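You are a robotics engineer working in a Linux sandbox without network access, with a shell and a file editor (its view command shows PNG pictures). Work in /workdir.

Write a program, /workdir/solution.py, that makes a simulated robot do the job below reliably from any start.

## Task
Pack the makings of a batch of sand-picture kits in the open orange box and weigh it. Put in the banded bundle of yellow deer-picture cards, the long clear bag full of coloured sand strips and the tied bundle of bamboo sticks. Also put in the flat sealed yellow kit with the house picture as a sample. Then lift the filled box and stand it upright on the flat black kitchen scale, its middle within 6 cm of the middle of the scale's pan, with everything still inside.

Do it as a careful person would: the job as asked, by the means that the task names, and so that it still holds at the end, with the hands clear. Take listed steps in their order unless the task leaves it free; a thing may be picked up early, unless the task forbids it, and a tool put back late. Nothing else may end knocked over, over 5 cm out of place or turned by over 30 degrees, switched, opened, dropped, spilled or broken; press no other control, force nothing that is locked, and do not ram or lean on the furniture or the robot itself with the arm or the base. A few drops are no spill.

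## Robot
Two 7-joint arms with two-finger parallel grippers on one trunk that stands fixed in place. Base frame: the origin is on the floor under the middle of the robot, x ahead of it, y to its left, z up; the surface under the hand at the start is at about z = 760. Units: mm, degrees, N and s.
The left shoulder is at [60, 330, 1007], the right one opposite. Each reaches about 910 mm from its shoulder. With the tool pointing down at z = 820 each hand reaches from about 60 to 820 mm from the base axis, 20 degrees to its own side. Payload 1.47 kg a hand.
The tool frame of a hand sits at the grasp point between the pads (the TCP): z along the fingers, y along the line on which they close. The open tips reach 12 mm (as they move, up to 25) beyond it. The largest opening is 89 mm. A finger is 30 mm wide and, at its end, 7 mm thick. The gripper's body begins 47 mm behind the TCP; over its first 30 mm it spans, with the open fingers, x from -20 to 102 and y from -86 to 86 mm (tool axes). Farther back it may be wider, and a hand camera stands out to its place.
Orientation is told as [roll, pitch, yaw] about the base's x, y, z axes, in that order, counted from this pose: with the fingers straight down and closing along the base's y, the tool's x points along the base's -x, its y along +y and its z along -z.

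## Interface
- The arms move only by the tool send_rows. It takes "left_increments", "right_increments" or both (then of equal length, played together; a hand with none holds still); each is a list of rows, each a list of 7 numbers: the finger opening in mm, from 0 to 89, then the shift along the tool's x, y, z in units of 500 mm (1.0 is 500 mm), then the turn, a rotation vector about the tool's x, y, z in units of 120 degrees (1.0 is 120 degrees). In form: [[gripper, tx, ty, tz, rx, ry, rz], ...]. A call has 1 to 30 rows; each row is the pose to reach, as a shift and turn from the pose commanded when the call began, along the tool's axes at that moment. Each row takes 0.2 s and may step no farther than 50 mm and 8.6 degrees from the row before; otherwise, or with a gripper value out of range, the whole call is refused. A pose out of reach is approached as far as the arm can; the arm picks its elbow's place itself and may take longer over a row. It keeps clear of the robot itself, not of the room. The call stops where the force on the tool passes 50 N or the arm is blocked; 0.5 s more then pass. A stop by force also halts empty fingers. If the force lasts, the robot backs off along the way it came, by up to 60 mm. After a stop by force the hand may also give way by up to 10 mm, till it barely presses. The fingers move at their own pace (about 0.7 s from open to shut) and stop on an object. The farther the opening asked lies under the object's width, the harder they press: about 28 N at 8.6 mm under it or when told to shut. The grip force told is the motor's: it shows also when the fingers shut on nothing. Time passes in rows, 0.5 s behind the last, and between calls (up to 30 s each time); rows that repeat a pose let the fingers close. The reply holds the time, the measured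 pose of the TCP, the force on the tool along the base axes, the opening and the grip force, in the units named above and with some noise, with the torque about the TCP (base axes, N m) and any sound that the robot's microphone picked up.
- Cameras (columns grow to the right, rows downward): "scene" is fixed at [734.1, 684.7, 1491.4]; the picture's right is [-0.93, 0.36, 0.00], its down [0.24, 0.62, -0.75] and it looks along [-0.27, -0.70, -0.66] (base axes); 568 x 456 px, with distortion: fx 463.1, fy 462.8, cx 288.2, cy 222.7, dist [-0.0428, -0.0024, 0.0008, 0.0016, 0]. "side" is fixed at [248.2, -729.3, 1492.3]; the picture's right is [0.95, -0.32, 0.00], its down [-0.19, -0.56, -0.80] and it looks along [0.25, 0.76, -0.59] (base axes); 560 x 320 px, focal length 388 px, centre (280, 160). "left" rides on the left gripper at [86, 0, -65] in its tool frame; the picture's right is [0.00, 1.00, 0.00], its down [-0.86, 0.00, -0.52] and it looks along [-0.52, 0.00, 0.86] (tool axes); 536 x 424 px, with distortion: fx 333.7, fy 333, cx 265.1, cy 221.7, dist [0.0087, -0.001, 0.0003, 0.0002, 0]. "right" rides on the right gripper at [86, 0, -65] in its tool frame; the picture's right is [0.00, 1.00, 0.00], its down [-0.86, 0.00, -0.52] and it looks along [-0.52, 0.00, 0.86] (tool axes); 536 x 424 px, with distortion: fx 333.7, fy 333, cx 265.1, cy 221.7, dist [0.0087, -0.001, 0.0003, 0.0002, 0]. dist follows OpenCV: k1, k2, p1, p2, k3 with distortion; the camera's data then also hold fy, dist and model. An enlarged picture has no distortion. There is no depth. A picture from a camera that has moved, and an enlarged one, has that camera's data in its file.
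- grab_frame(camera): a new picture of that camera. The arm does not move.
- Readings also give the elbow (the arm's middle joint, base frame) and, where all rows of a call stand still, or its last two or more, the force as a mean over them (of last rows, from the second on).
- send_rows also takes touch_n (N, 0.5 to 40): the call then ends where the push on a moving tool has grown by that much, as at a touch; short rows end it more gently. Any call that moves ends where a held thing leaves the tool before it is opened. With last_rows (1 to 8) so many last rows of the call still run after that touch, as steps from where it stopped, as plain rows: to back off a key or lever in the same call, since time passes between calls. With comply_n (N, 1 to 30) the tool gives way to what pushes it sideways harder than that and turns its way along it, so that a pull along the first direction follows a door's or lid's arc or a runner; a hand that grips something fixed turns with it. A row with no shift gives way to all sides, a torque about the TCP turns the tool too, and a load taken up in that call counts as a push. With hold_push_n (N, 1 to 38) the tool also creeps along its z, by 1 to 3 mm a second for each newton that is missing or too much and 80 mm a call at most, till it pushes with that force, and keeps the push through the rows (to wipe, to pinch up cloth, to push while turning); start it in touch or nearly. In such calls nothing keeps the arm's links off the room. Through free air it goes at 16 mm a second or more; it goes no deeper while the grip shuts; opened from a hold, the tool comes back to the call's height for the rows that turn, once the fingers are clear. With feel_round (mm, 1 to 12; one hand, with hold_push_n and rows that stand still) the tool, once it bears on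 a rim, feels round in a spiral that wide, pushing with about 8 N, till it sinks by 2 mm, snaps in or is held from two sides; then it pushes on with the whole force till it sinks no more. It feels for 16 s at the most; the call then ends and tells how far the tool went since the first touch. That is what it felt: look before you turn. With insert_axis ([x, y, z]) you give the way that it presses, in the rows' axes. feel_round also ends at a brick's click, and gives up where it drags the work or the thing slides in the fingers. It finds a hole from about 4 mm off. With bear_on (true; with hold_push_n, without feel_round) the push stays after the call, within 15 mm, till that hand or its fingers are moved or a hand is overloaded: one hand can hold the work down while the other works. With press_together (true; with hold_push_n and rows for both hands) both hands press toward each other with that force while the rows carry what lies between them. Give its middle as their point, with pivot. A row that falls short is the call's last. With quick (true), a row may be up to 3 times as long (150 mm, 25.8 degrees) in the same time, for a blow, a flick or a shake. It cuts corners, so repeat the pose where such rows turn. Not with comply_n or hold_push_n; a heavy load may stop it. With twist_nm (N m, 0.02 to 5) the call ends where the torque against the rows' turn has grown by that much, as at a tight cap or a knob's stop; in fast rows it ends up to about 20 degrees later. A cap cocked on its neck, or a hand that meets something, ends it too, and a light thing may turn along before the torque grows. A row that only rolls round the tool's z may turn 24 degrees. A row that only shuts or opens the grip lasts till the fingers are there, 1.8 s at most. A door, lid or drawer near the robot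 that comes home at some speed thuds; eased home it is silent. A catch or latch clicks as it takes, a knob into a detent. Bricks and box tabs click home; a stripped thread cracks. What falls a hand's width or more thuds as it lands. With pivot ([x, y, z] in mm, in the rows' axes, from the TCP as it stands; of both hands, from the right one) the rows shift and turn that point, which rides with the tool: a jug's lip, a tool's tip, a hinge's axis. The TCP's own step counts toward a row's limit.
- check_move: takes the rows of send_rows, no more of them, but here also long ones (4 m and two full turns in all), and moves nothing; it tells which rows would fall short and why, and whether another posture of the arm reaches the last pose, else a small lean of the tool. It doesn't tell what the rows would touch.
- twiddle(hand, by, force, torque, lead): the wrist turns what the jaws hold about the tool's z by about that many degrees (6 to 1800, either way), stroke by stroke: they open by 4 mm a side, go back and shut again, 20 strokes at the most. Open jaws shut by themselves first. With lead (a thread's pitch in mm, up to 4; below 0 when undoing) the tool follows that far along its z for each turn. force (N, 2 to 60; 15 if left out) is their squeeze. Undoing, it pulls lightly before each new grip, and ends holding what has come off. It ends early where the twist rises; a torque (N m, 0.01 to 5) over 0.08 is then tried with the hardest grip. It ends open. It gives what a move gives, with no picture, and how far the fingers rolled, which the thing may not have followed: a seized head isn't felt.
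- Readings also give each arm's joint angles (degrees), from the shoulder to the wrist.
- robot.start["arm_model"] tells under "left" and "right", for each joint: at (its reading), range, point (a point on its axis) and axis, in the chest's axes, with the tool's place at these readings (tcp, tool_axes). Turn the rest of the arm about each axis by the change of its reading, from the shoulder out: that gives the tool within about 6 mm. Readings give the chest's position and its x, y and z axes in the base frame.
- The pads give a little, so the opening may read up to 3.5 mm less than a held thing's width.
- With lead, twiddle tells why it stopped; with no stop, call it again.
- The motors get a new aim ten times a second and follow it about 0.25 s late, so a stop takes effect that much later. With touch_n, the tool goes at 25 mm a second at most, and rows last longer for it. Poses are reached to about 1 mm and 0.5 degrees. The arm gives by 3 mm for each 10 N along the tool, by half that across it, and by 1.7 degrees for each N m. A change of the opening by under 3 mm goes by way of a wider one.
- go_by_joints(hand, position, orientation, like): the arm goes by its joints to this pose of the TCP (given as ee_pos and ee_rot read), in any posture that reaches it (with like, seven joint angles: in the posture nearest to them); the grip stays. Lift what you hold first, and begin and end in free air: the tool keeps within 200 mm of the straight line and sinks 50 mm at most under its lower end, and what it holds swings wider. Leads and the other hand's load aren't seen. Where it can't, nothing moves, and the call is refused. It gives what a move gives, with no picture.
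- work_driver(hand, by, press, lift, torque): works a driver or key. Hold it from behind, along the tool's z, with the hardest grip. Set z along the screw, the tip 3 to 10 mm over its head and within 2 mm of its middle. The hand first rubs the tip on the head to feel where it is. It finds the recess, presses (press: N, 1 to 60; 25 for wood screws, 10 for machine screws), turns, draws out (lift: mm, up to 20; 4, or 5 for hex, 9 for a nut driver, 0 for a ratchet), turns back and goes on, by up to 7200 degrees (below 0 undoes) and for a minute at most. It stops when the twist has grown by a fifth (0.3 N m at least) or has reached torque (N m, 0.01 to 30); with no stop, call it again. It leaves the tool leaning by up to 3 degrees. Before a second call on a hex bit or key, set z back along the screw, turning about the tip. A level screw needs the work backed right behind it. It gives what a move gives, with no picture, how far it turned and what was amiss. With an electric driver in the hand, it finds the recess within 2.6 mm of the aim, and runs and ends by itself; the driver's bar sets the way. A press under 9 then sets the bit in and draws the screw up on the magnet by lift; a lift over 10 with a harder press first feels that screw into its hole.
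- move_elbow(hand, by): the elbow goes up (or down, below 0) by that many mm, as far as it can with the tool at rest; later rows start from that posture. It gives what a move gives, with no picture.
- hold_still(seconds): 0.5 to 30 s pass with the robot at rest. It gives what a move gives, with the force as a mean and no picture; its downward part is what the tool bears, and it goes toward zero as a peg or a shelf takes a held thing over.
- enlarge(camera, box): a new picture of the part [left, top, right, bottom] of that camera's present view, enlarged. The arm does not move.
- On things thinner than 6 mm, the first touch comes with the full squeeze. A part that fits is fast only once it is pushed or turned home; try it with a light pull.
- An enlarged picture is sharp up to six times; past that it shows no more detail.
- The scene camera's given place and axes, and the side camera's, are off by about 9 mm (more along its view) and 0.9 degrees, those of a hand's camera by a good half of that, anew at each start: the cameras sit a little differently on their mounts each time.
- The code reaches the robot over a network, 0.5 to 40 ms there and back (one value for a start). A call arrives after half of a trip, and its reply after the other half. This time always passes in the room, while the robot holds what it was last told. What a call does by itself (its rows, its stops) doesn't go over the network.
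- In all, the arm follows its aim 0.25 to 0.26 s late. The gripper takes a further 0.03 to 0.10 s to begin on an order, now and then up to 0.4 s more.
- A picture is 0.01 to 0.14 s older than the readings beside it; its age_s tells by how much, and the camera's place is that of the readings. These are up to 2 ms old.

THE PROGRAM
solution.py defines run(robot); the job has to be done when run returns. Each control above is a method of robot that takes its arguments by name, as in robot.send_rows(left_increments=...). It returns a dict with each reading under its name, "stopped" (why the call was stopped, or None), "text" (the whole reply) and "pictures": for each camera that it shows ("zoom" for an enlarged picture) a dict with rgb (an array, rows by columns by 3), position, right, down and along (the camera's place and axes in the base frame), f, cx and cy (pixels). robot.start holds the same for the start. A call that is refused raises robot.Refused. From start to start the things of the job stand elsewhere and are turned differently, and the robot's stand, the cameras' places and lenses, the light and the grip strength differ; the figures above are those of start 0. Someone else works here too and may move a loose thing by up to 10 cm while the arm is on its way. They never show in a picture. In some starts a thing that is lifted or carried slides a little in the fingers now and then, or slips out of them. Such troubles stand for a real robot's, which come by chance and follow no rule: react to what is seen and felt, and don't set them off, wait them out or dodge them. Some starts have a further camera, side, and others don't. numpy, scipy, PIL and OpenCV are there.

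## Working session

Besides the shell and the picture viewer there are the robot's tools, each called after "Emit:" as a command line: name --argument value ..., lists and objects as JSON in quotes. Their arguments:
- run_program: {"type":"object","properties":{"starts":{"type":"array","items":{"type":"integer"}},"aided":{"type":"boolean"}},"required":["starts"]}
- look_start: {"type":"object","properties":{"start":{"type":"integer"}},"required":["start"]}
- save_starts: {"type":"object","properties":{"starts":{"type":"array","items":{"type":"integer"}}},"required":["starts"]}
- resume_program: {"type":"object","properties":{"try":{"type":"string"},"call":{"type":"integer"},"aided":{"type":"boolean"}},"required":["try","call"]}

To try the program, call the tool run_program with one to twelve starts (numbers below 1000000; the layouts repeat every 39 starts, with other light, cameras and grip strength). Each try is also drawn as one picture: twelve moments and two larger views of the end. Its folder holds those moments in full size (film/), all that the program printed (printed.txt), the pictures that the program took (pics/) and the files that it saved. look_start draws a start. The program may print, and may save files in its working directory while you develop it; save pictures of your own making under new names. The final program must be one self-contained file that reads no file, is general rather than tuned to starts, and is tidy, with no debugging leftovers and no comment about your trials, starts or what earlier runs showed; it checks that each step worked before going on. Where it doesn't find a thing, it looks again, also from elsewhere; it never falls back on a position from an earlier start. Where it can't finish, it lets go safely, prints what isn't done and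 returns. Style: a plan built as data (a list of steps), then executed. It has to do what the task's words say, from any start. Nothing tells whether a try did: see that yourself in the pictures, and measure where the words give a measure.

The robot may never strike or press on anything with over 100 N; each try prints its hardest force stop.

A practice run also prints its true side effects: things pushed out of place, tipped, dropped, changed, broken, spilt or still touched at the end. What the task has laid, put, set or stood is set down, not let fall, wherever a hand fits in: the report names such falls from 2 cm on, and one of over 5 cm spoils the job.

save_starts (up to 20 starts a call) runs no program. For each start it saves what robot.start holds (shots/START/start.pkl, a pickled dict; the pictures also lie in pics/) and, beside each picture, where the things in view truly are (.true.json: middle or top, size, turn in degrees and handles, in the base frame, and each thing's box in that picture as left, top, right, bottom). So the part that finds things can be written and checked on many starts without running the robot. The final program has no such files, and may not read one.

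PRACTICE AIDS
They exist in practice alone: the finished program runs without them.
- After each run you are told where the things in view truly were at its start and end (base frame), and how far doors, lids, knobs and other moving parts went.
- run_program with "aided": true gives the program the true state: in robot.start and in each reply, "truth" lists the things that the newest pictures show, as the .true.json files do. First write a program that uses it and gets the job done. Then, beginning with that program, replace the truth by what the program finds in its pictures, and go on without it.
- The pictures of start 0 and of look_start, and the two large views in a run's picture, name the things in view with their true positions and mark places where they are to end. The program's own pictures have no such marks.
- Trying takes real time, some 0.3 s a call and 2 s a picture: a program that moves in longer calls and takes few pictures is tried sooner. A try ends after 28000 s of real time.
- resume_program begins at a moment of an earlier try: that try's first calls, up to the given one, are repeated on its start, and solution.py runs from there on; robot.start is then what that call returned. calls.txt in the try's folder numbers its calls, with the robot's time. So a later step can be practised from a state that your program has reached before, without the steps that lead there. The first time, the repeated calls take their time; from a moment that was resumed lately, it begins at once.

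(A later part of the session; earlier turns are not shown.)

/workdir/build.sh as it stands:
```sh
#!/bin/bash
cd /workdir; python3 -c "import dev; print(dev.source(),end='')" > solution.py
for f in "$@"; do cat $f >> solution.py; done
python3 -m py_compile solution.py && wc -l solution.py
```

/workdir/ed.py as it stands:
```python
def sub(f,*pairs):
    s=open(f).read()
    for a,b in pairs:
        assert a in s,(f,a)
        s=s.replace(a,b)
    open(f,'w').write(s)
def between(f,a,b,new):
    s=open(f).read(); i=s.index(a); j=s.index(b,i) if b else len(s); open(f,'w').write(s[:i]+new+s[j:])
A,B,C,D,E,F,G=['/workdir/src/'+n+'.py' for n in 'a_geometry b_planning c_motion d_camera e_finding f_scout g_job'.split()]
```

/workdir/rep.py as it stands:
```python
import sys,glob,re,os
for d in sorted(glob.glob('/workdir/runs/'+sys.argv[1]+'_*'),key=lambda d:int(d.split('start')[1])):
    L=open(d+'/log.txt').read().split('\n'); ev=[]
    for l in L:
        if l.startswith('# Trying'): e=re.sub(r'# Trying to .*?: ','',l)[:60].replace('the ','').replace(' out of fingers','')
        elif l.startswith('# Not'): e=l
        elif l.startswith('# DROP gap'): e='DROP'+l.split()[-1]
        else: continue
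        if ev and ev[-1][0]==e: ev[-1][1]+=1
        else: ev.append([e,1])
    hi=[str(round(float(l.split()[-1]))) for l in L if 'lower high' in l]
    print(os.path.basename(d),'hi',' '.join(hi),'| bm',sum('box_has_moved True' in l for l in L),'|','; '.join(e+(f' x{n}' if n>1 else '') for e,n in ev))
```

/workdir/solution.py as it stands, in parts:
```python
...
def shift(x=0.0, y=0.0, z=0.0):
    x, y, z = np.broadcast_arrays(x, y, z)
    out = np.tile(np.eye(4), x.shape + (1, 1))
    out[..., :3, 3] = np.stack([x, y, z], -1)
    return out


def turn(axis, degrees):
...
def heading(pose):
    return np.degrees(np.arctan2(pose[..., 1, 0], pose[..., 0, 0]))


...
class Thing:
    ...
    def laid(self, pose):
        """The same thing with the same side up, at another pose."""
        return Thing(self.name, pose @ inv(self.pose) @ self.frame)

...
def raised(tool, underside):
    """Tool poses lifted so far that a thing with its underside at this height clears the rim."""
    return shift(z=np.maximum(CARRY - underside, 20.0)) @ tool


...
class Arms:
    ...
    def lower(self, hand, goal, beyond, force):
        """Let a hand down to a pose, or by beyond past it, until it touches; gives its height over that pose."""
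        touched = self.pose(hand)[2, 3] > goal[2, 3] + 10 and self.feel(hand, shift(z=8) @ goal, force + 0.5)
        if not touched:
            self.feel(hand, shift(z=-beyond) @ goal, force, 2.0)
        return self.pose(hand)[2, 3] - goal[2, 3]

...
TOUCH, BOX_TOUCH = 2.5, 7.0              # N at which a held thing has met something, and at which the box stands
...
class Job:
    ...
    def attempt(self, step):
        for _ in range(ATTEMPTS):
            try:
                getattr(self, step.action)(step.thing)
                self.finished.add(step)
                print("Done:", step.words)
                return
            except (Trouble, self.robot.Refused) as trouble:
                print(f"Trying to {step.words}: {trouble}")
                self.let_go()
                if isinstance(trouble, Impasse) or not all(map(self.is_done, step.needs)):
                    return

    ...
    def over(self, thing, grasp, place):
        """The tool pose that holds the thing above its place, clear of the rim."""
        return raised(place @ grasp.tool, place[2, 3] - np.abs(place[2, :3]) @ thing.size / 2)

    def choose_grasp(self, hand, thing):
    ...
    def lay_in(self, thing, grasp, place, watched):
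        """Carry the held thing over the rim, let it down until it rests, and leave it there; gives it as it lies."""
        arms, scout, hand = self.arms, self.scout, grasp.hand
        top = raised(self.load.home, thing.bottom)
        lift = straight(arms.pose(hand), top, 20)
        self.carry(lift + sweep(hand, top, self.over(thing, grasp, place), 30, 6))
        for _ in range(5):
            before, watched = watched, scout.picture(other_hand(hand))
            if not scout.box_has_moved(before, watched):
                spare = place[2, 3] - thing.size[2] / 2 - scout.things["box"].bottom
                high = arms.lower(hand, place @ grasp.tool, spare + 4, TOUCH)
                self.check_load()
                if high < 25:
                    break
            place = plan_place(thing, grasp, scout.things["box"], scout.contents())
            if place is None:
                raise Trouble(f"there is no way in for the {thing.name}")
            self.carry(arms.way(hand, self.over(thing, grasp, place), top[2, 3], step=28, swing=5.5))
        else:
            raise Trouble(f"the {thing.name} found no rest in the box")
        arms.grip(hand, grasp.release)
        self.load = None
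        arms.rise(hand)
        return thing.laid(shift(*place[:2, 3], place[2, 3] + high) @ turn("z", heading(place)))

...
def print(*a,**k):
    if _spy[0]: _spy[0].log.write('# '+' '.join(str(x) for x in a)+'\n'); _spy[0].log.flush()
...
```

Emit:
run_program --starts '[83,84,85,86,87,88,89,90,91,92,93,94]' --aided true

```text
start 83: the program ran to its end; ended at 395 s after 166 calls; force stops 0; side effects: none; picture: runs/030_start83/film.png
truly, at the start (base frame, mm): card bundle middle [446.0, -387.0, 770.0], turned 114.0 degrees; orange delivery box middle [755.0, -5.0, 815.0], turned -89.0 degrees; bag of sand strips middle [599.0, -34.0, 772.0], turned -4.0 degrees; stick bundle middle [616.0, 177.0, 792.0], turned 143.0 degrees; stiff sealed kit middle [444.0, 144.0, 764.0], turned -92.0 degrees; kitchen scale pan top [718.0, -290.0, 778.0], turned -90.0 degrees
truly, at the end (base frame, mm): card bundle middle [726.0, -293.0, 792.0], turned -140.0 degrees; orange delivery box middle [726.0, -292.0, 833.0], turned -90.0 degrees; bag of sand strips middle [726.0, -289.0, 814.0], turned 150.0 degrees; stick bundle middle [770.0, -352.0, 814.0], turned -177.0 degrees; stiff sealed kit middle [724.0, -252.0, 830.0], turned -3.0 degrees; kitchen scale pan top [718.0, -290.0, 778.0], turned -90.0 degrees; kitchen scale tare button middle [614.0, -345.0, 779.0], slid to -0.0 (shut 0.0, open 2.0)
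truly, parts that move: kitchen scale tare button slides from 0 (shut) to 2 (open) mm: -0 at the start, -0 to -0 on the way, -0 at the end

start 84: the program ran to its end; ended at 518 s after 220 calls; force stops 0; side effects: none; picture: runs/030_start84/film.png
truly, at the start (base frame, mm): card bundle middle [487.0, -140.0, 770.0], turned 12.0 degrees; orange delivery box middle [740.0, 40.0, 815.0], turned -90.0 degrees; bag of sand strips middle [486.0, 55.0, 772.0], turned 104.0 degrees; stick bundle middle [841.0, 229.0, 792.0], turned -31.0 degrees; stiff sealed kit middle [440.0, 264.0, 764.0], turned 111.0 degrees; kitchen scale pan top [718.0, -240.0, 778.0], turned -90.0 degrees; kitchen scale tare button middle [614.0, -295.0, 779.0], slid to -0.0 (shut 0.0, open 2.0)
truly, at the end (base frame, mm): card bundle middle [729.0, -241.0, 792.0], turned 138.0 degrees; orange delivery box middle [727.0, -240.0, 833.0], turned -90.0 degrees; bag of sand strips middle [735.0, -231.0, 814.0], turned -156.0 degrees; stick bundle middle [776.0, -173.0, 814.0], turned 59.0 degrees; stiff sealed kit middle [723.0, -240.0, 830.0], turned -1.0 degrees; kitchen scale pan top [718.0, -240.0, 778.0], turned -90.0 degrees
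truly, parts that move: kitchen scale tare button slides from 0 (shut) to 2 (open) mm: -0 at the start, -0 to -0 on the way, -0 at the end

start 85: the program ran to its end; ended at 381 s after 179 calls; force stops 0; side effects: none; picture: runs/030_start85/film.png
truly, at the start (base frame, mm): card bundle middle [448.0, -270.0, 770.0], turned -140.0 degrees; orange delivery box middle [695.0, 14.0, 815.0], turned -75.0 degrees; bag of sand strips middle [419.0, 114.0, 772.0], turned 78.0 degrees; stick bundle middle [625.0, 194.0, 792.0], turned -43.0 degrees; stiff sealed kit middle [459.0, 317.0, 764.0], turned 85.0 degrees; kitchen scale pan top [718.0, -290.0, 778.0], turned -90.0 degrees
truly, at the end (base frame, mm): card bundle middle [726.0, -287.0, 792.0], turned -135.0 degrees; orange delivery box middle [724.0, -290.0, 833.0], turned -90.0 degrees; bag of sand strips middle [725.0, -279.0, 814.0], turned -30.0 degrees; stick bundle middle [767.0, -344.0, 814.0], turned -2.0 degrees; stiff sealed kit middle [724.0, -255.0, 830.0], turned 0.0 degrees; kitchen scale pan top [718.0, -290.0, 778.0], turned -90.0 degrees; kitchen scale tare button middle [614.0, -345.0, 779.0], slid to -0.0 (shut 0.0, open 2.0)
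truly, parts that move: kitchen scale tare button slides from 0 (shut) to 2 (open) mm: -0 at the start, -0 to -0 on the way, -0 at the end

start 86: the program ran to its end; ended at 383 s after 163 calls; force stops 0; side effects: none; picture: runs/030_start86/film.png
truly, at the start (base frame, mm): card bundle middle [384.0, -242.0, 770.0], turned -111.0 degrees; orange delivery box middle [741.0, -36.0, 815.0], turned 77.0 degrees; bag of sand strips middle [518.0, -52.0, 772.0], turned 60.0 degrees; stick bundle middle [696.0, 240.0, 792.0], turned 141.0 degrees; stiff sealed kit middle [436.0, 119.0, 764.0], turned 118.0 degrees; kitchen scale pan top [718.0, -290.0, 778.0], turned -90.0 degrees
truly, at the end (base frame, mm): card bundle middle [730.0, -290.0, 792.0], turned -140.0 degrees; orange delivery box middle [727.0, -292.0, 833.0], turned 90.0 degrees; bag of sand strips middle [731.0, -299.0, 814.0], turned 149.0 degrees; stick bundle middle [771.0, -353.0, 814.0], turned 23.0 degrees; stiff sealed kit middle [733.0, -289.0, 830.0], turned 7.0 degrees; kitchen scale pan top [718.0, -290.0, 778.0], turned -90.0 degrees; kitchen scale tare button middle [614.0, -345.0, 779.0], slid to -0.0 (shut 0.0, open 2.0)
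truly, parts that move: kitchen scale tare button slides from 0 (shut) to 2 (open) mm: -0 at the start, -0 to -0 on the way, -0 at the end

start 87: the program ran to its end; ended at 364 s after 151 calls; force stops 0; side effects: none; picture: runs/030_start87/film.png
truly, at the start (base frame, mm): card bundle middle [384.0, -275.0, 770.0], turned -174.0 degrees; orange delivery box middle [690.0, -10.0, 815.0], turned -90.0 degrees; bag of sand strips middle [525.0, 77.0, 772.0], turned -3.0 degrees; stick bundle middle [635.0, 258.0, 792.0], turned 63.0 degrees; stiff sealed kit middle [344.0, 141.0, 764.0], turned 108.0 degrees; kitchen scale pan top [668.0, -290.0, 778.0], turned -90.0 degrees; kitchen scale tare button middle [564.0, -345.0, 779.0], slid to -0.0 (shut 0.0, open 2.0)
truly, at the end (base frame, mm): card bundle middle [678.0, -289.0, 792.0], turned -134.0 degrees; orange delivery box middle [677.0, -290.0, 833.0], turned -90.0 degrees; bag of sand strips middle [691.0, -295.0, 814.0], turned 16.0 degrees; stick bundle middle [616.0, -269.0, 814.0], turned -79.0 degrees; stiff sealed kit middle [692.0, -264.0, 830.0], turned -85.0 degrees; kitchen scale pan top [668.0, -290.0, 778.0], turned -90.0 degrees; kitchen scale tare button middle [564.0, -345.0, 779.0], slid to -0.0 (shut 0.0, open 2.0)
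truly, parts that move: kitchen scale tare button slides from 0 (shut) to 2 (open) mm: -0 at the start, -0 to -0 on the way, -0 at the end

start 88: the program ran to its end; ended at 347 s after 149 calls; force stops 0; side effects: none; picture: runs/030_start88/film.png
truly, at the start (base frame, mm): card bundle middle [416.0, -286.0, 770.0], turned -138.0 degrees; orange delivery box middle [693.0, 103.0, 815.0], turned -91.0 degrees; bag of sand strips middle [451.0, -4.0, 772.0], turned -140.0 degrees; stick bundle middle [651.0, 308.0, 792.0], turned 93.0 degrees; stiff sealed kit middle [481.0, 257.0, 764.0], turned -78.0 degrees; kitchen scale pan top [668.0, -240.0, 778.0], turned -90.0 degrees; kitchen scale tare button middle [564.0, -295.0, 779.0], slid to -0.0 (shut 0.0, open 2.0)
truly, at the end (base frame, mm): card bundle middle [677.0, -257.0, 792.0], turned -143.0 degrees; orange delivery box middle [676.0, -237.0, 833.0], turned -90.0 degrees; bag of sand strips middle [677.0, -240.0, 814.0], turned -147.0 degrees; stick bundle middle [709.0, -167.0, 814.0], turned -177.0 degrees; stiff sealed kit middle [673.0, -251.0, 830.0], turned -1.0 degrees; kitchen scale pan top [668.0, -240.0, 778.0], turned -90.0 degrees; marker pen middle [605.0, -600.0, 769.0], turned -78.0 degrees
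truly, parts that move: kitchen scale tare button slides from 0 (shut) to 2 (open) mm: -0 at the start, -0 to -0 on the way, -0 at the end

start 89: the program ran to its end; ended at 342 s after 146 calls; force stops 0; side effects: none; picture: runs/030_start89/film.png
truly, at the start (base frame, mm): card bundle middle [472.0, -373.0, 770.0], turned -105.0 degrees; orange delivery box middle [690.0, -10.0, 815.0], turned -90.0 degrees; bag of sand strips middle [349.0, -8.0, 772.0], turned 12.0 degrees; stick bundle middle [647.0, 154.0, 792.0], turned -14.0 degrees; stiff sealed kit middle [425.0, 288.0, 764.0], turned 142.0 degrees; kitchen scale pan top [668.0, -290.0, 778.0], turned -90.0 degrees; kitchen scale tare button middle [564.0, -345.0, 779.0], slid to -0.0 (shut 0.0, open 2.0)
truly, at the end (base frame, mm): card bundle middle [676.0, -287.0, 792.0], turned 138.0 degrees; orange delivery box middle [675.0, -289.0, 833.0], turned -90.0 degrees; bag of sand strips middle [677.0, -275.0, 814.0], turned -31.0 degrees; stick bundle middle [720.0, -359.0, 814.0], turned 2.0 degrees; stiff sealed kit middle [683.0, -265.0, 830.0], turned -83.0 degrees; kitchen scale pan top [668.0, -290.0, 778.0], turned -90.0 degrees; kitchen scale tare button middle [564.0, -345.0, 779.0], slid to -0.0 (shut 0.0, open 2.0)
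truly, parts that move: kitchen scale tare button slides from 0 (shut) to 2 (open) mm: -0 at the start, -0 to -0 on the way, -0 at the end

start 90: the program ran to its end; ended at 351 s after 148 calls; force stops 0; side effects: none; picture: runs/030_start90/film.png
truly, at the start (base frame, mm): card bundle middle [464.0, -201.0, 770.0], turned -11.0 degrees; orange delivery box middle [653.0, 119.0, 815.0], turned 2.0 degrees; bag of sand strips middle [376.0, 65.0, 772.0], turned 175.0 degrees; stick bundle middle [815.0, 249.0, 792.0], turned -70.0 degrees; stiff sealed kit middle [451.0, 238.0, 764.0], turned -88.0 degrees; kitchen scale pan top [718.0, -290.0, 778.0], turned -90.0 degrees
truly, at the end (base frame, mm): card bundle middle [726.0, -271.0, 792.0], turned -42.0 degrees; orange delivery box middle [729.0, -290.0, 833.0], turned -90.0 degrees; bag of sand strips middle [729.0, -294.0, 814.0], turned 152.0 degrees; stick bundle middle [780.0, -354.0, 814.0], turned -52.0 degrees; stiff sealed kit middle [730.0, -265.0, 830.0], turned -176.0 degrees; kitchen scale pan top [718.0, -290.0, 778.0], turned -90.0 degrees; kitchen scale tare button middle [614.0, -345.0, 779.0], slid to -0.0 (shut 0.0, open 2.0)
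truly, parts that move: kitchen scale tare button slides from 0 (shut) to 2 (open) mm: -0 at the start, -0 to -0 on the way, -0 at the end

start 91: the program ran to its end; ended at 315 s after 140 calls; force stops 0; side effects: none; picture: runs/030_start91/film.png
truly, at the start (base frame, mm): card bundle middle [460.0, -300.0, 770.0], turned -22.0 degrees; orange delivery box middle [790.0, 40.0, 815.0], turned -90.0 degrees; bag of sand strips middle [471.0, -82.0, 772.0], turned 1.0 degrees; stick bundle middle [731.0, 289.0, 792.0], turned -148.0 degrees; stiff sealed kit middle [596.0, 150.0, 764.0], turned -40.0 degrees; kitchen scale pan top [768.0, -240.0, 778.0], turned -90.0 degrees
truly, at the end (base frame, mm): card bundle middle [786.0, -273.0, 792.0], turned 46.0 degrees; orange delivery box middle [776.0, -239.0, 833.0], turned -90.0 degrees; bag of sand strips middle [783.0, -247.0, 814.0], turned 25.0 degrees; stick bundle middle [818.0, -180.0, 814.0], turned -58.0 degrees; stiff sealed kit middle [775.0, -249.0, 830.0], turned -5.0 degrees; kitchen scale pan top [768.0, -240.0, 778.0], turned -90.0 degrees
truly, parts that move: kitchen scale tare button slides from 0 (shut) to 2 (open) mm: -0 at the start, -0 to -0 on the way, -0 at the end

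start 92: the program ran to its end; ended at 341 s after 145 calls; force stops 0; side effects: none; picture: runs/030_start92/film.png
truly, at the start (base frame, mm): card bundle middle [442.0, -269.0, 770.0], turned -59.0 degrees; orange delivery box middle [665.0, 35.0, 815.0], turned -28.0 degrees; bag of sand strips middle [404.0, 13.0, 772.0], turned 82.0 degrees; stick bundle middle [715.0, 310.0, 792.0], turned -67.0 degrees; stiff sealed kit middle [401.0, 160.0, 764.0], turned 76.0 degrees; kitchen scale pan top [668.0, -240.0, 778.0], turned -90.0 degrees; kitchen scale tare button middle [564.0, -295.0, 779.0], slid to -0.0 (shut 0.0, open 2.0); kitchen scale middle [650.0, -240.0, 769.0], turned -90.0 degrees
truly, at the end (base frame, mm): card bundle middle [673.0, -234.0, 792.0], turned -131.0 degrees; orange delivery box middle [675.0, -243.0, 833.0], turned -90.0 degrees; bag of sand strips middle [676.0, -247.0, 814.0], turned 31.0 degrees; stick bundle middle [633.0, -314.0, 814.0], turned 73.0 degrees; stiff sealed kit middle [676.0, -212.0, 830.0], turned -1.0 degrees; kitchen scale pan top [668.0, -240.0, 778.0], turned -90.0 degrees; kitchen scale tare button middle [564.0, -295.0, 779.0], slid to -0.0 (shut 0.0, open 2.0); marker pen middle [605.0, -600.0, 769.0], turned -78.0 degrees
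truly, parts that move: kitchen scale tare button slides from 0 (shut) to 2 (open) mm: -0 at the start, -0 to -0 on the way, -0 at the end

start 93: the program ran to its end; ended at 346 s after 147 calls; force stops 0; side effects: none; picture: runs/030_start93/film.png
truly, at the start (base frame, mm): card bundle middle [501.0, -321.0, 770.0], turned -139.0 degrees; orange delivery box middle [752.0, 70.0, 815.0], turned 4.0 degrees; bag of sand strips middle [373.0, 10.0, 772.0], turned 4.0 degrees; stick bundle middle [616.0, 208.0, 792.0], turned 161.0 degrees; stiff sealed kit middle [403.0, 357.0, 764.0], turned 49.0 degrees; kitchen scale pan top [718.0, -240.0, 778.0], turned -90.0 degrees
truly, at the end (base frame, mm): card bundle middle [733.0, -213.0, 792.0], turned 128.0 degrees; orange delivery box middle [725.0, -241.0, 833.0], turned -90.0 degrees; bag of sand strips middle [722.0, -235.0, 814.0], turned -26.0 degrees; stick bundle middle [769.0, -295.0, 814.0], turned -151.0 degrees; stiff sealed kit middle [725.0, -213.0, 830.0], turned -180.0 degrees; kitchen scale pan top [718.0, -240.0, 778.0], turned -90.0 degrees
truly, parts that move: kitchen scale tare button slides from 0 (shut) to 2 (open) mm: -0 at the start, -0 to -0 on the way, -0 at the end

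start 94: the program ran to its end; ended at 376 s after 150 calls; force stops 0; side effects: none; picture: runs/030_start94/film.png
truly, at the start (base frame, mm): card bundle middle [396.0, -240.0, 770.0], turned -40.0 degrees; orange delivery box middle [690.0, 40.0, 815.0], turned -90.0 degrees; bag of sand strips middle [394.0, -35.0, 772.0], turned -176.0 degrees; stick bundle middle [560.0, 295.0, 792.0], turned 101.0 degrees; stiff sealed kit middle [351.0, 178.0, 764.0], turned 105.0 degrees; kitchen scale pan top [668.0, -240.0, 778.0], turned -90.0 degrees; kitchen scale tare button middle [564.0, -295.0, 779.0], slid to -0.0 (shut 0.0, open 2.0); kitchen scale middle [650.0, -240.0, 769.0], turned -90.0 degrees
truly, at the end (base frame, mm): card bundle middle [678.0, -245.0, 792.0], turned 46.0 degrees; orange delivery box middle [678.0, -242.0, 833.0], turned -90.0 degrees; bag of sand strips middle [679.0, -238.0, 814.0], turned 150.0 degrees; stick bundle middle [716.0, -298.0, 814.0], turned 150.0 degrees; stiff sealed kit middle [680.0, -201.0, 830.0], turned 1.0 degrees; kitchen scale pan top [668.0, -240.0, 778.0], turned -90.0 degrees; marker pen middle [605.0, -600.0, 769.0], turned -78.0 degrees
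truly, parts that move: kitchen scale tare button slides from 0 (shut) to 2 (open) mm: -0 at the start, -0 to -0 on the way, -0 at the end
```

```bash
cd /workdir && python3 rep.py 030 | cut -c1-300; grep -n "Trying\|examine\|find_in\|lower high\|>>" runs/030_start84/log.txt | sed 's/ t[0-9.]* [lr] n.*>>/ >>/' | cut -c1-110 | head -60
```

```text
030_start83 hi 2 1 5 1 -15 1 | bm 0 | right hand had no way with bag
030_start84 hi 1 -2 0 0 0 | bm 0 | cards moved; cards slipped; bag slipped
030_start85 hi 9 2 2 -12 1 | bm 0 | bag slipped; kit moved
030_start86 hi 6 -7 2 0 5 | bm 0 | cards moved
030_start87 hi 1 -6 0 -3 1 | bm 0 | 
030_start88 hi 0 1 2 -1 2 | bm 0 | 
030_start89 hi 0 1 2 -4 1 | bm 0 | 
030_start90 hi 2 -2 1 4 11 | bm 0 | 
030_start91 hi 1 -18 1 -11 2 | bm 0 | 
030_start92 hi 0 -4 1 0 0 | bm 0 | 
030_start93 hi 1 -6 1 1 0 | bm 0 | 
030_start94 hi 5 -6 1 0 5 | bm 0 | 
51:36 send_ >> cards[543,-101,770]y11t0
52:37 grab_ left >> cards[545,-100,770]y11t0
55:38 send_ >> cards[558,-91,770]y11t0
64:# Trying to put the bundle of deer cards in the box: the cards moved
89:57 send_ >> cards[558,-93,770]y11t0
90:58 send_ >> cards[536,-101,770]y6t0
91:# Trying to put the bundle of deer cards in the box: the cards slipped out of the fingers
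98:  ~ find_in_box None shown {'cards': 0, 'bag': 0, 'sticks': 0, 'kit': 0}
108:  ~ examine cards [ 533. -103.  770.] -> cards[537.0, -102.6, 770.0] h6 s0 0.85 True
137:88 send_ >> cards[725,27,905]y126t0
138:89 send_ >> cards[742,40,906]y138t0
143:91 send_ >> cards[742,40,782]y138t0
144:92 send_ >> cards[742,39,774]y138t0
145:  ~ lower high 1.2
176:111 send_ >> bag[479,50,772]y115t0
177:# Trying to put the bag of sand strips in the box: the bag slipped out of the fingers
182:  ~ find_in_box None shown {'cards': 6682, 'bag': 0, 'sticks': 0, 'kit': 6682}
191:  ~ examine bag [485.  57. 772.] -> bag[479.5, 50.9, 772.0] h25 s0 0.92 True
216:136 send_ >> bag[747,48,910]y-157t2
221:138 send_ >> bag[747,49,806]y-157t2
222:139 send_ >> bag[749,50,796]y-157t1
223:  ~ lower high -2.3
253:158 send_ >> sticks[784,113,928]y58t4
258:160 send_ >> sticks[786,110,805]y58t4
259:161 send_ >> sticks[786,111,797]y58t4
260:  ~ lower high 0.3
261:162 send_ >> sticks[787,109,796]y59t0
262:163 send_ >> sticks[789,108,796]y59t0
290:181 send_ >> kit[735,40,897]y0t1
295:183 send_ >> kit[736,40,821]y0t1
296:184 send_ >> kit[737,40,813]y0t1
297:  ~ lower high 0.2
325:202 send_ >> box[742,40,816]y-90t0 kit[738,40,812]y-1t0
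326:203 send_ >> cards[732,38,833]y138t5 box[735,39,874]y-90t5 bag[741,49,854]y-156t5 sticks[781,107,850]y59t5
327:204 send_ >> cards[687,37,838]y138t4 box[688,38,879]y-89t4 bag[695,48,859]y-155t4 sticks[735,106,856]y60t4
328:205 send_ >> cards[688,-40,839]y138t4 box[689,-39,880]y-90t4 bag[696,-29,860]y-156t4 sticks[736,29,857]y59
329:206 send_ >> cards[686,-120,836]y138t4 box[687,-119,877]y-90t4 bag[694,-109,858]y-156t4 sticks[735,-51,855
330:207 send_ >> cards[701,-176,837]y138t4 box[702,-175,878]y-90t4 bag[710,-165,859]y-156t4 sticks[750,-108,85
331:208 send_ >> cards[721,-240,837]y138t4 box[722,-239,878]y-90t4 bag[729,-229,859]y-156t4 sticks[769,-171,85
332:209 send_ >> cards[724,-240,797]y138t3 box[725,-239,838]y-90t3 bag[732,-230,818]y-156t3 sticks[772,-172,81
333:210 send_ >> cards[729,-241,792]y138t0 box[727,-241,833]y-90t0 bag[736,-231,814]y-156t0 sticks[776,-173,81
334:  ~ lower high 0.3
```

```bash
cd /workdir && grep -v "grab_ [a-z]*$" runs/030_start90/log.txt | tail -24 | head -17 | sed 's/ q\[[^]]*\]//; s/\(cards\|bag\|sticks\|kit\)\[[^ ]*//g' | cut -c1-200; echo; grep -B7 -A3 "lower high -18" runs/030_start91/log.txt | grep -v "grab_ [a-z]*$"| sed 's/ q\[[^]]*\]//' | cut -c1-200; grep "~ grasp\|lower high" runs/030_start91/log.txt;  grep -B6 -A3 "lower high [89]" runs/030_start85/log.txt | grep -v "grab_ [a-z]*$"| sed 's/ q\[[^]]*\]//' | cut -c1-200; grep "~ grasp" runs/030_start85/log.txt | head -1
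```

```text
127 send_ t292.8 r n17 touch [656.8,28.4,857.5] [-0.2,3.7,-178.3] F[-0.2,-0.4,0.5] M0.03 w34.0 f0.1
128 send_ t294.5 r n4 [657.1,28.6,858.5] [-1.4,3.7,-178.4] F[-0.7,-0.4,1.7] M0.66 w10.0 f22.2
129 send_ t297.1 r n10 [656.5,29.1,927.7] [-8.0,3.8,-179.0] F[0.7,-0.5,-5.4] M0.35 w10.0 f22.9 >>  box[654,110,866]y1t8   
130 send_ t299.8 r n8 touch [610.0,25.1,928.2] [-8.8,4.1,-179.9] F[0.7,0.5,-4.9] M0.38 w10.0 f23.0 >>  box[609,107,867]y0t8   
131 send_ t304.1 r n8 touch [570.5,-40.0,927.7] [-8.9,3.8,151.7] F[-1.0,-0.2,-4.7] M0.38 w10.0 f23.2 >>  box[609,33,867]y-28t7   
132 send_ t306.9 r n8 touch [540.4,-88.5,927.8] [-8.9,3.6,122.8] F[0.6,0.3,-5.3] M0.37 w10.3 f22.8 >>  box[607,-46,858]y-57t11   
133 send_ t309.2 r n8 touch [528.5,-123.8,928.6] [-9.3,3.8,93.2] F[0.1,0.3,-5.5] M0.38 w10.3 f22.8 >>  box[608,-120,859]y-87t11   
134 send_ t312.3 r n8 touch [556.9,-168.5,927.4] [-8.9,3.7,89.6] F[0.3,0.1,-4.2] M0.35 w10.3 f22.3 >>  box[636,-169,857]y-90t11   
135 send_ t315.9 r n8 touch [599.1,-234.2,928.3] [-8.9,3.9,89.6] F[-0.5,0.6,-3.9] M0.34 w10.3 f23.1 >>  box[678,-236,858]y-90t11   
136 send_ t319.3 r n8 touch [639.1,-291.2,928.0] [-8.9,3.9,89.6] F[-0.2,-0.2,-5.1] M0.36 w10.3 f22.8 >>  box[718,-293,858]y-90t11   
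137 send_ t322.4 r n11 touch [639.0,-292.0,887.3] [-9.2,3.9,89.6] F[-0.2,0.1,-0.8] M0.03 w9.9 f23.1 STOP stopped in row 11 (right hand): the force on the tool changed by as much as >>  box[729,-290,83
  ~ lower high 11.3
138 send_ t324.9 r n4 [638.0,-292.3,887.2] [-9.2,3.9,89.6] F[0.6,-0.1,0.0] M0.04 w34.1 f0.0
139 send_ t327.0 r n8 [637.5,-292.8,961.4] [-9.3,3.9,89.6] F[-0.1,0.1,0.5] M0.01 w34.1 f0.0
140 send_ t331.6 r n20 [680.2,-310.6,1128.4] [-0.4,24.3,-158.9] F[0.5,0.5,-0.4] M0.02 w88.5 f0.0
  ~ spot box 0.97 0.95 [ 730.  -291.2  833. ]
  ~ record box[730.0, -291.2, 833.0] h-90 s0

60 send_ t140.7 l n23 [793.3,37.5,925.4] [1.5,30.1,116.2] F[1.2,-0.8,-1.4] M0.02 w77.3 f28.0 >> bag[795,33,909]y25t2
  ~ spot box 0.47 0.80 [790.3  38.9 815. ]
  ~ spot box 0.37 0.62 [790.7  38.7 815. ]
  ~ box_has_moved False
62 send_ t145.4 l n20 touch [794.3,37.8,839.1] [1.5,30.2,116.2] F[-0.3,-0.3,-0.9] M0.03 w77.3 f27.9 >> bag[796,33,823]y25t1
63 send_ t149.4 l n30 touch [795.4,36.8,813.4] [1.4,30.2,116.2] F[0.6,0.3,-0.5] M0.08 w77.3 f27.4 STOP stopped in row 17 (left hand): the force on the tool changed by as much as  >> bag[797,32,797]y25
  ~ lower high -18.1
64 send_ t151.0 l n4 [794.3,37.2,813.3] [1.4,30.2,116.2] F[-0.7,-0.4,-0.3] M0.03 w84.5 f0.0 >> cards[797,6,774]y46t0 box[787,40,815]y-90t0 bag[794,32,796]y25t0
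65 send_ t153.5 l n9 [793.9,37.1,924.5] [1.5,30.1,116.2] F[0.4,0.0,0.1] M0.04 w84.5 f0.1
66 go_by t158.5 r n0 [329.5,-480.1,1080.3] [-0.1,0.1,-60.0] F[-0.4,-0.6,-0.1] M0.03 w89.1 f0.0
  ~ grasp right score -3.3 at [-15.   0.  16.] pitch 15 place [797.   4. 791.] h-134 lean 15
  ~ lower high 0.7
  ~ grasp left score 12.9 at [ 5.  0. 16.] pitch 31 place [796.  32. 815.] h115 lean 2
  ~ lower high -18.1
  ~ grasp left score 17.7 at [-3.  5. 26.] pitch 37 place [829.  98. 795.] h85 lean 0
  ~ lower high 1.0
  ~ grasp left score 6.0 at [-40.  -5.  21.] pitch 0 place [785.  28. 827.] h-5 lean 10
  ~ lower high -11.0
  ~ lower high 1.7
37 send_ t76.8 r n24 [697.7,17.4,921.0] [0.2,10.3,-120.3] F[0.2,0.3,-0.4] M0.04 w76.8 f28.9 >> cards[696,15,900]y-120t3
  ~ spot box 0.61 0.88 [692.7  15.6 815. ]
  ~ spot box 0.58 0.84 [692.9  15.7 815. ]
  ~ box_has_moved False
39 send_ t83.2 r n27 touch [697.0,19.0,797.6] [-0.3,10.6,-119.9] F[0.0,-0.3,-0.8] M0.01 w76.8 f27.7 STOP stopped in row 27 (right hand): the force on the tool changed by as much as >> cards[696,17,777
  ~ lower high 8.7
40 send_ t84.7 r n4 [697.0,19.0,797.6] [-0.3,10.6,-119.9] F[0.0,1.0,0.0] M0.03 w84.3 f0.1 >> cards[696,17,774]y-120t0
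41 send_ t87.2 r n10 [697.7,20.3,924.5] [-0.3,10.6,-119.9] F[0.6,-1.7,0.1] M0.01 w84.3 f0.1
42 go_by t91.8 l n0 [329.9,479.8,1080.0] [0.0,0.0,60.1] F[0.1,0.1,-0.1] M0.02 w88.9 f0.1
  ~ grasp right score 11.7 at [ 4. -0. 16.] pitch 10 place [695.  15. 773.] h60 lean 0
```

```bash
cd /workdir && ls runs/030_start90; grep -rl "let fall" runs --include=*.txt --include=*.json 2>/dev/null | head; for r in 019 020 021 022 023 024 025 027 030; do python3 rep.py $r | grep "slipped" | sed 's/ hi.*bm//' | cut -c1-170; done
```

```text
calls.txt
film
film.png
log.txt
pics
printed.txt
shots.pkl
solution.py
019_start55 0 | bag slipped; right arm fell short
019_start62 0 | kit slipped
025_start40 0 | cards moved; cards slipped
025_start45 0 | fingers did not close on kit as they should; kit moved; kit slipped x3
025_start55 0 | cards slipped x2; cards moved; bag slipped
025_start66 0 | kit slipped
025_start70 0 | cards slipped; did not see cards at expected place x2; bag moved; box sagged in fingers
027_start72 0 | bag slipped
027_start73 0 | kit slipped x2
027_start81 0 | bag slipped; bag moved
027_start82 0 | kit moved; kit slipped
030_start84 0 | cards moved; cards slipped; bag slipped
030_start85 0 | bag slipped; kit movedTraceback (most recent call last):
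  File "/workdir/rep.py", line 3, in <module>
    L=open(d+'/log.txt').read().split('\n'); ev=[]
      ~~~~^^^^^^^^^^^^^^
FileNotFoundError: [Errno 2] No such file or directory: '/workdir/runs/020_start46/log.txt'
Traceback (most recent call last):
  File "/workdir/rep.py", line 3, in <module>
    L=open(d+'/log.txt').read().split('\n'); ev=[]
      ~~~~^^^^^^^^^^^^^^
FileNotFoundError: [Errno 2] No such file or directory: '/workdir/runs/021_start46/log.txt'
Traceback (most recent call last):
  File "/workdir/rep.py", line 3, in <module>
    L=open(d+'/log.txt').read().split('\n'); ev=[]
      ~~~~^^^^^^^^^^^^^^
FileNotFoundError: [Errno 2] No such file or directory: '/workdir/runs/022_start46/log.txt'
Traceback (most recent call last):
  File "/workdir/rep.py", line 3, in <module>
    L=open(d+'/log.txt').read().split('\n'); ev=[]
      ~~~~^^^^^^^^^^^^^^
FileNotFoundError: [Errno 2] No such file or directory: '/workdir/runs/023_start46/log.txt'
Traceback (most recent call last):
  File "/workdir/rep.py", line 3, in <module>
    L=open(d+'/log.txt').read().split('\n'); ev=[]
      ~~~~^^^^^^^^^^^^^^
FileNotFoundError: [Errno 2] No such file or directory: '/workdir/runs/024_start45/log.txt'
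```

```bash
cd /workdir && python3 - <<'E'
from ed import *
sub(G,('''        return raised(place @ grasp.tool, place[2, 3] - np.abs(place[2, :3]) @ thing.size / 2)
''','''        return raised(place @ grasp.tool, thing.laid(place).bottom)
'''),
('''                spare = place[2, 3] - thing.size[2] / 2 - scout.things["box"].bottom
                high = arms.lower(hand, place @ grasp.tool, spare + 4, TOUCH)
''','''                level = thing.laid(place).bottom
                high = arms.lower(hand, place @ grasp.tool, level - scout.things["box"].bottom + 12, TOUCH)
'''),
('''thing.laid(shift(*place[:2, 3], place[2, 3] + high) @ turn("z", heading(place)))''','''thing.laid(shift(*place[:2, 3], level + high + thing.size[2] / 2) @ turn("z", heading(place)))'''),
('except (Trouble, self.robot.Refused) as trouble:','except (Trouble, self.robot.Refused, ValueError, cv2.error) as trouble:'))
E
./build.sh; awk 'length>120{print FILENAME":"FNR": "length}' src/*.py; python3 -m pyflakes solution.py 2>&1 | head; python3 - <<'E'
import re,ast
s=open('solution.py').read(); t=ast.parse(s)
names=set()
for n in ast.walk(t):
    if isinstance(n,(ast.FunctionDef,ast.ClassDef)): names.add(n.name)
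    if isinstance(n,ast.Name) and isinstance(n.ctx,ast.Store): names.add(n.id)
    if isinstance(n,ast.Attribute) and isinstance(n.ctx,ast.Store): names.add(n.attr)
    if isinstance(n,ast.alias): names.add(n.asname or n.name)
print([n for n in names if len(re.findall(r'\b'+n+r'\b',s))<2])
for f in ast.walk(t):
    if isinstance(f,ast.FunctionDef):
        used={n.id for n in ast.walk(f) if isinstance(n,ast.Name) and isinstance(n.ctx,ast.Load)}
        st={n.id for n in ast.walk(f) if isinstance(n,ast.Name) and isinstance(n.ctx,ast.Store)}|{a.arg for a in f.args.args}
        u=st-used-{'_','self'}
        if u: print(f.name,u)
E
```

```text
1789 solution.py
src/b_planning.py:127: 129
src/b_planning.py:164: 122
src/b_planning.py:178: 123
src/b_planning.py:184: 126
src/b_planning.py:198: 122
src/b_planning.py:244: 126
src/b_planning.py:292: 125
src/c_motion.py:167: 130
src/d_camera.py:51: 121
src/d_camera.py:60: 131
src/e_finding.py:127: 125
src/f_scout.py:8: 125
src/f_scout.py:39: 123
src/f_scout.py:135: 124
src/g_job.py:128: 137
src/g_job.py:288: 124
python3.13: No module named pyflakes
[]
split {'y', 'x'}
```

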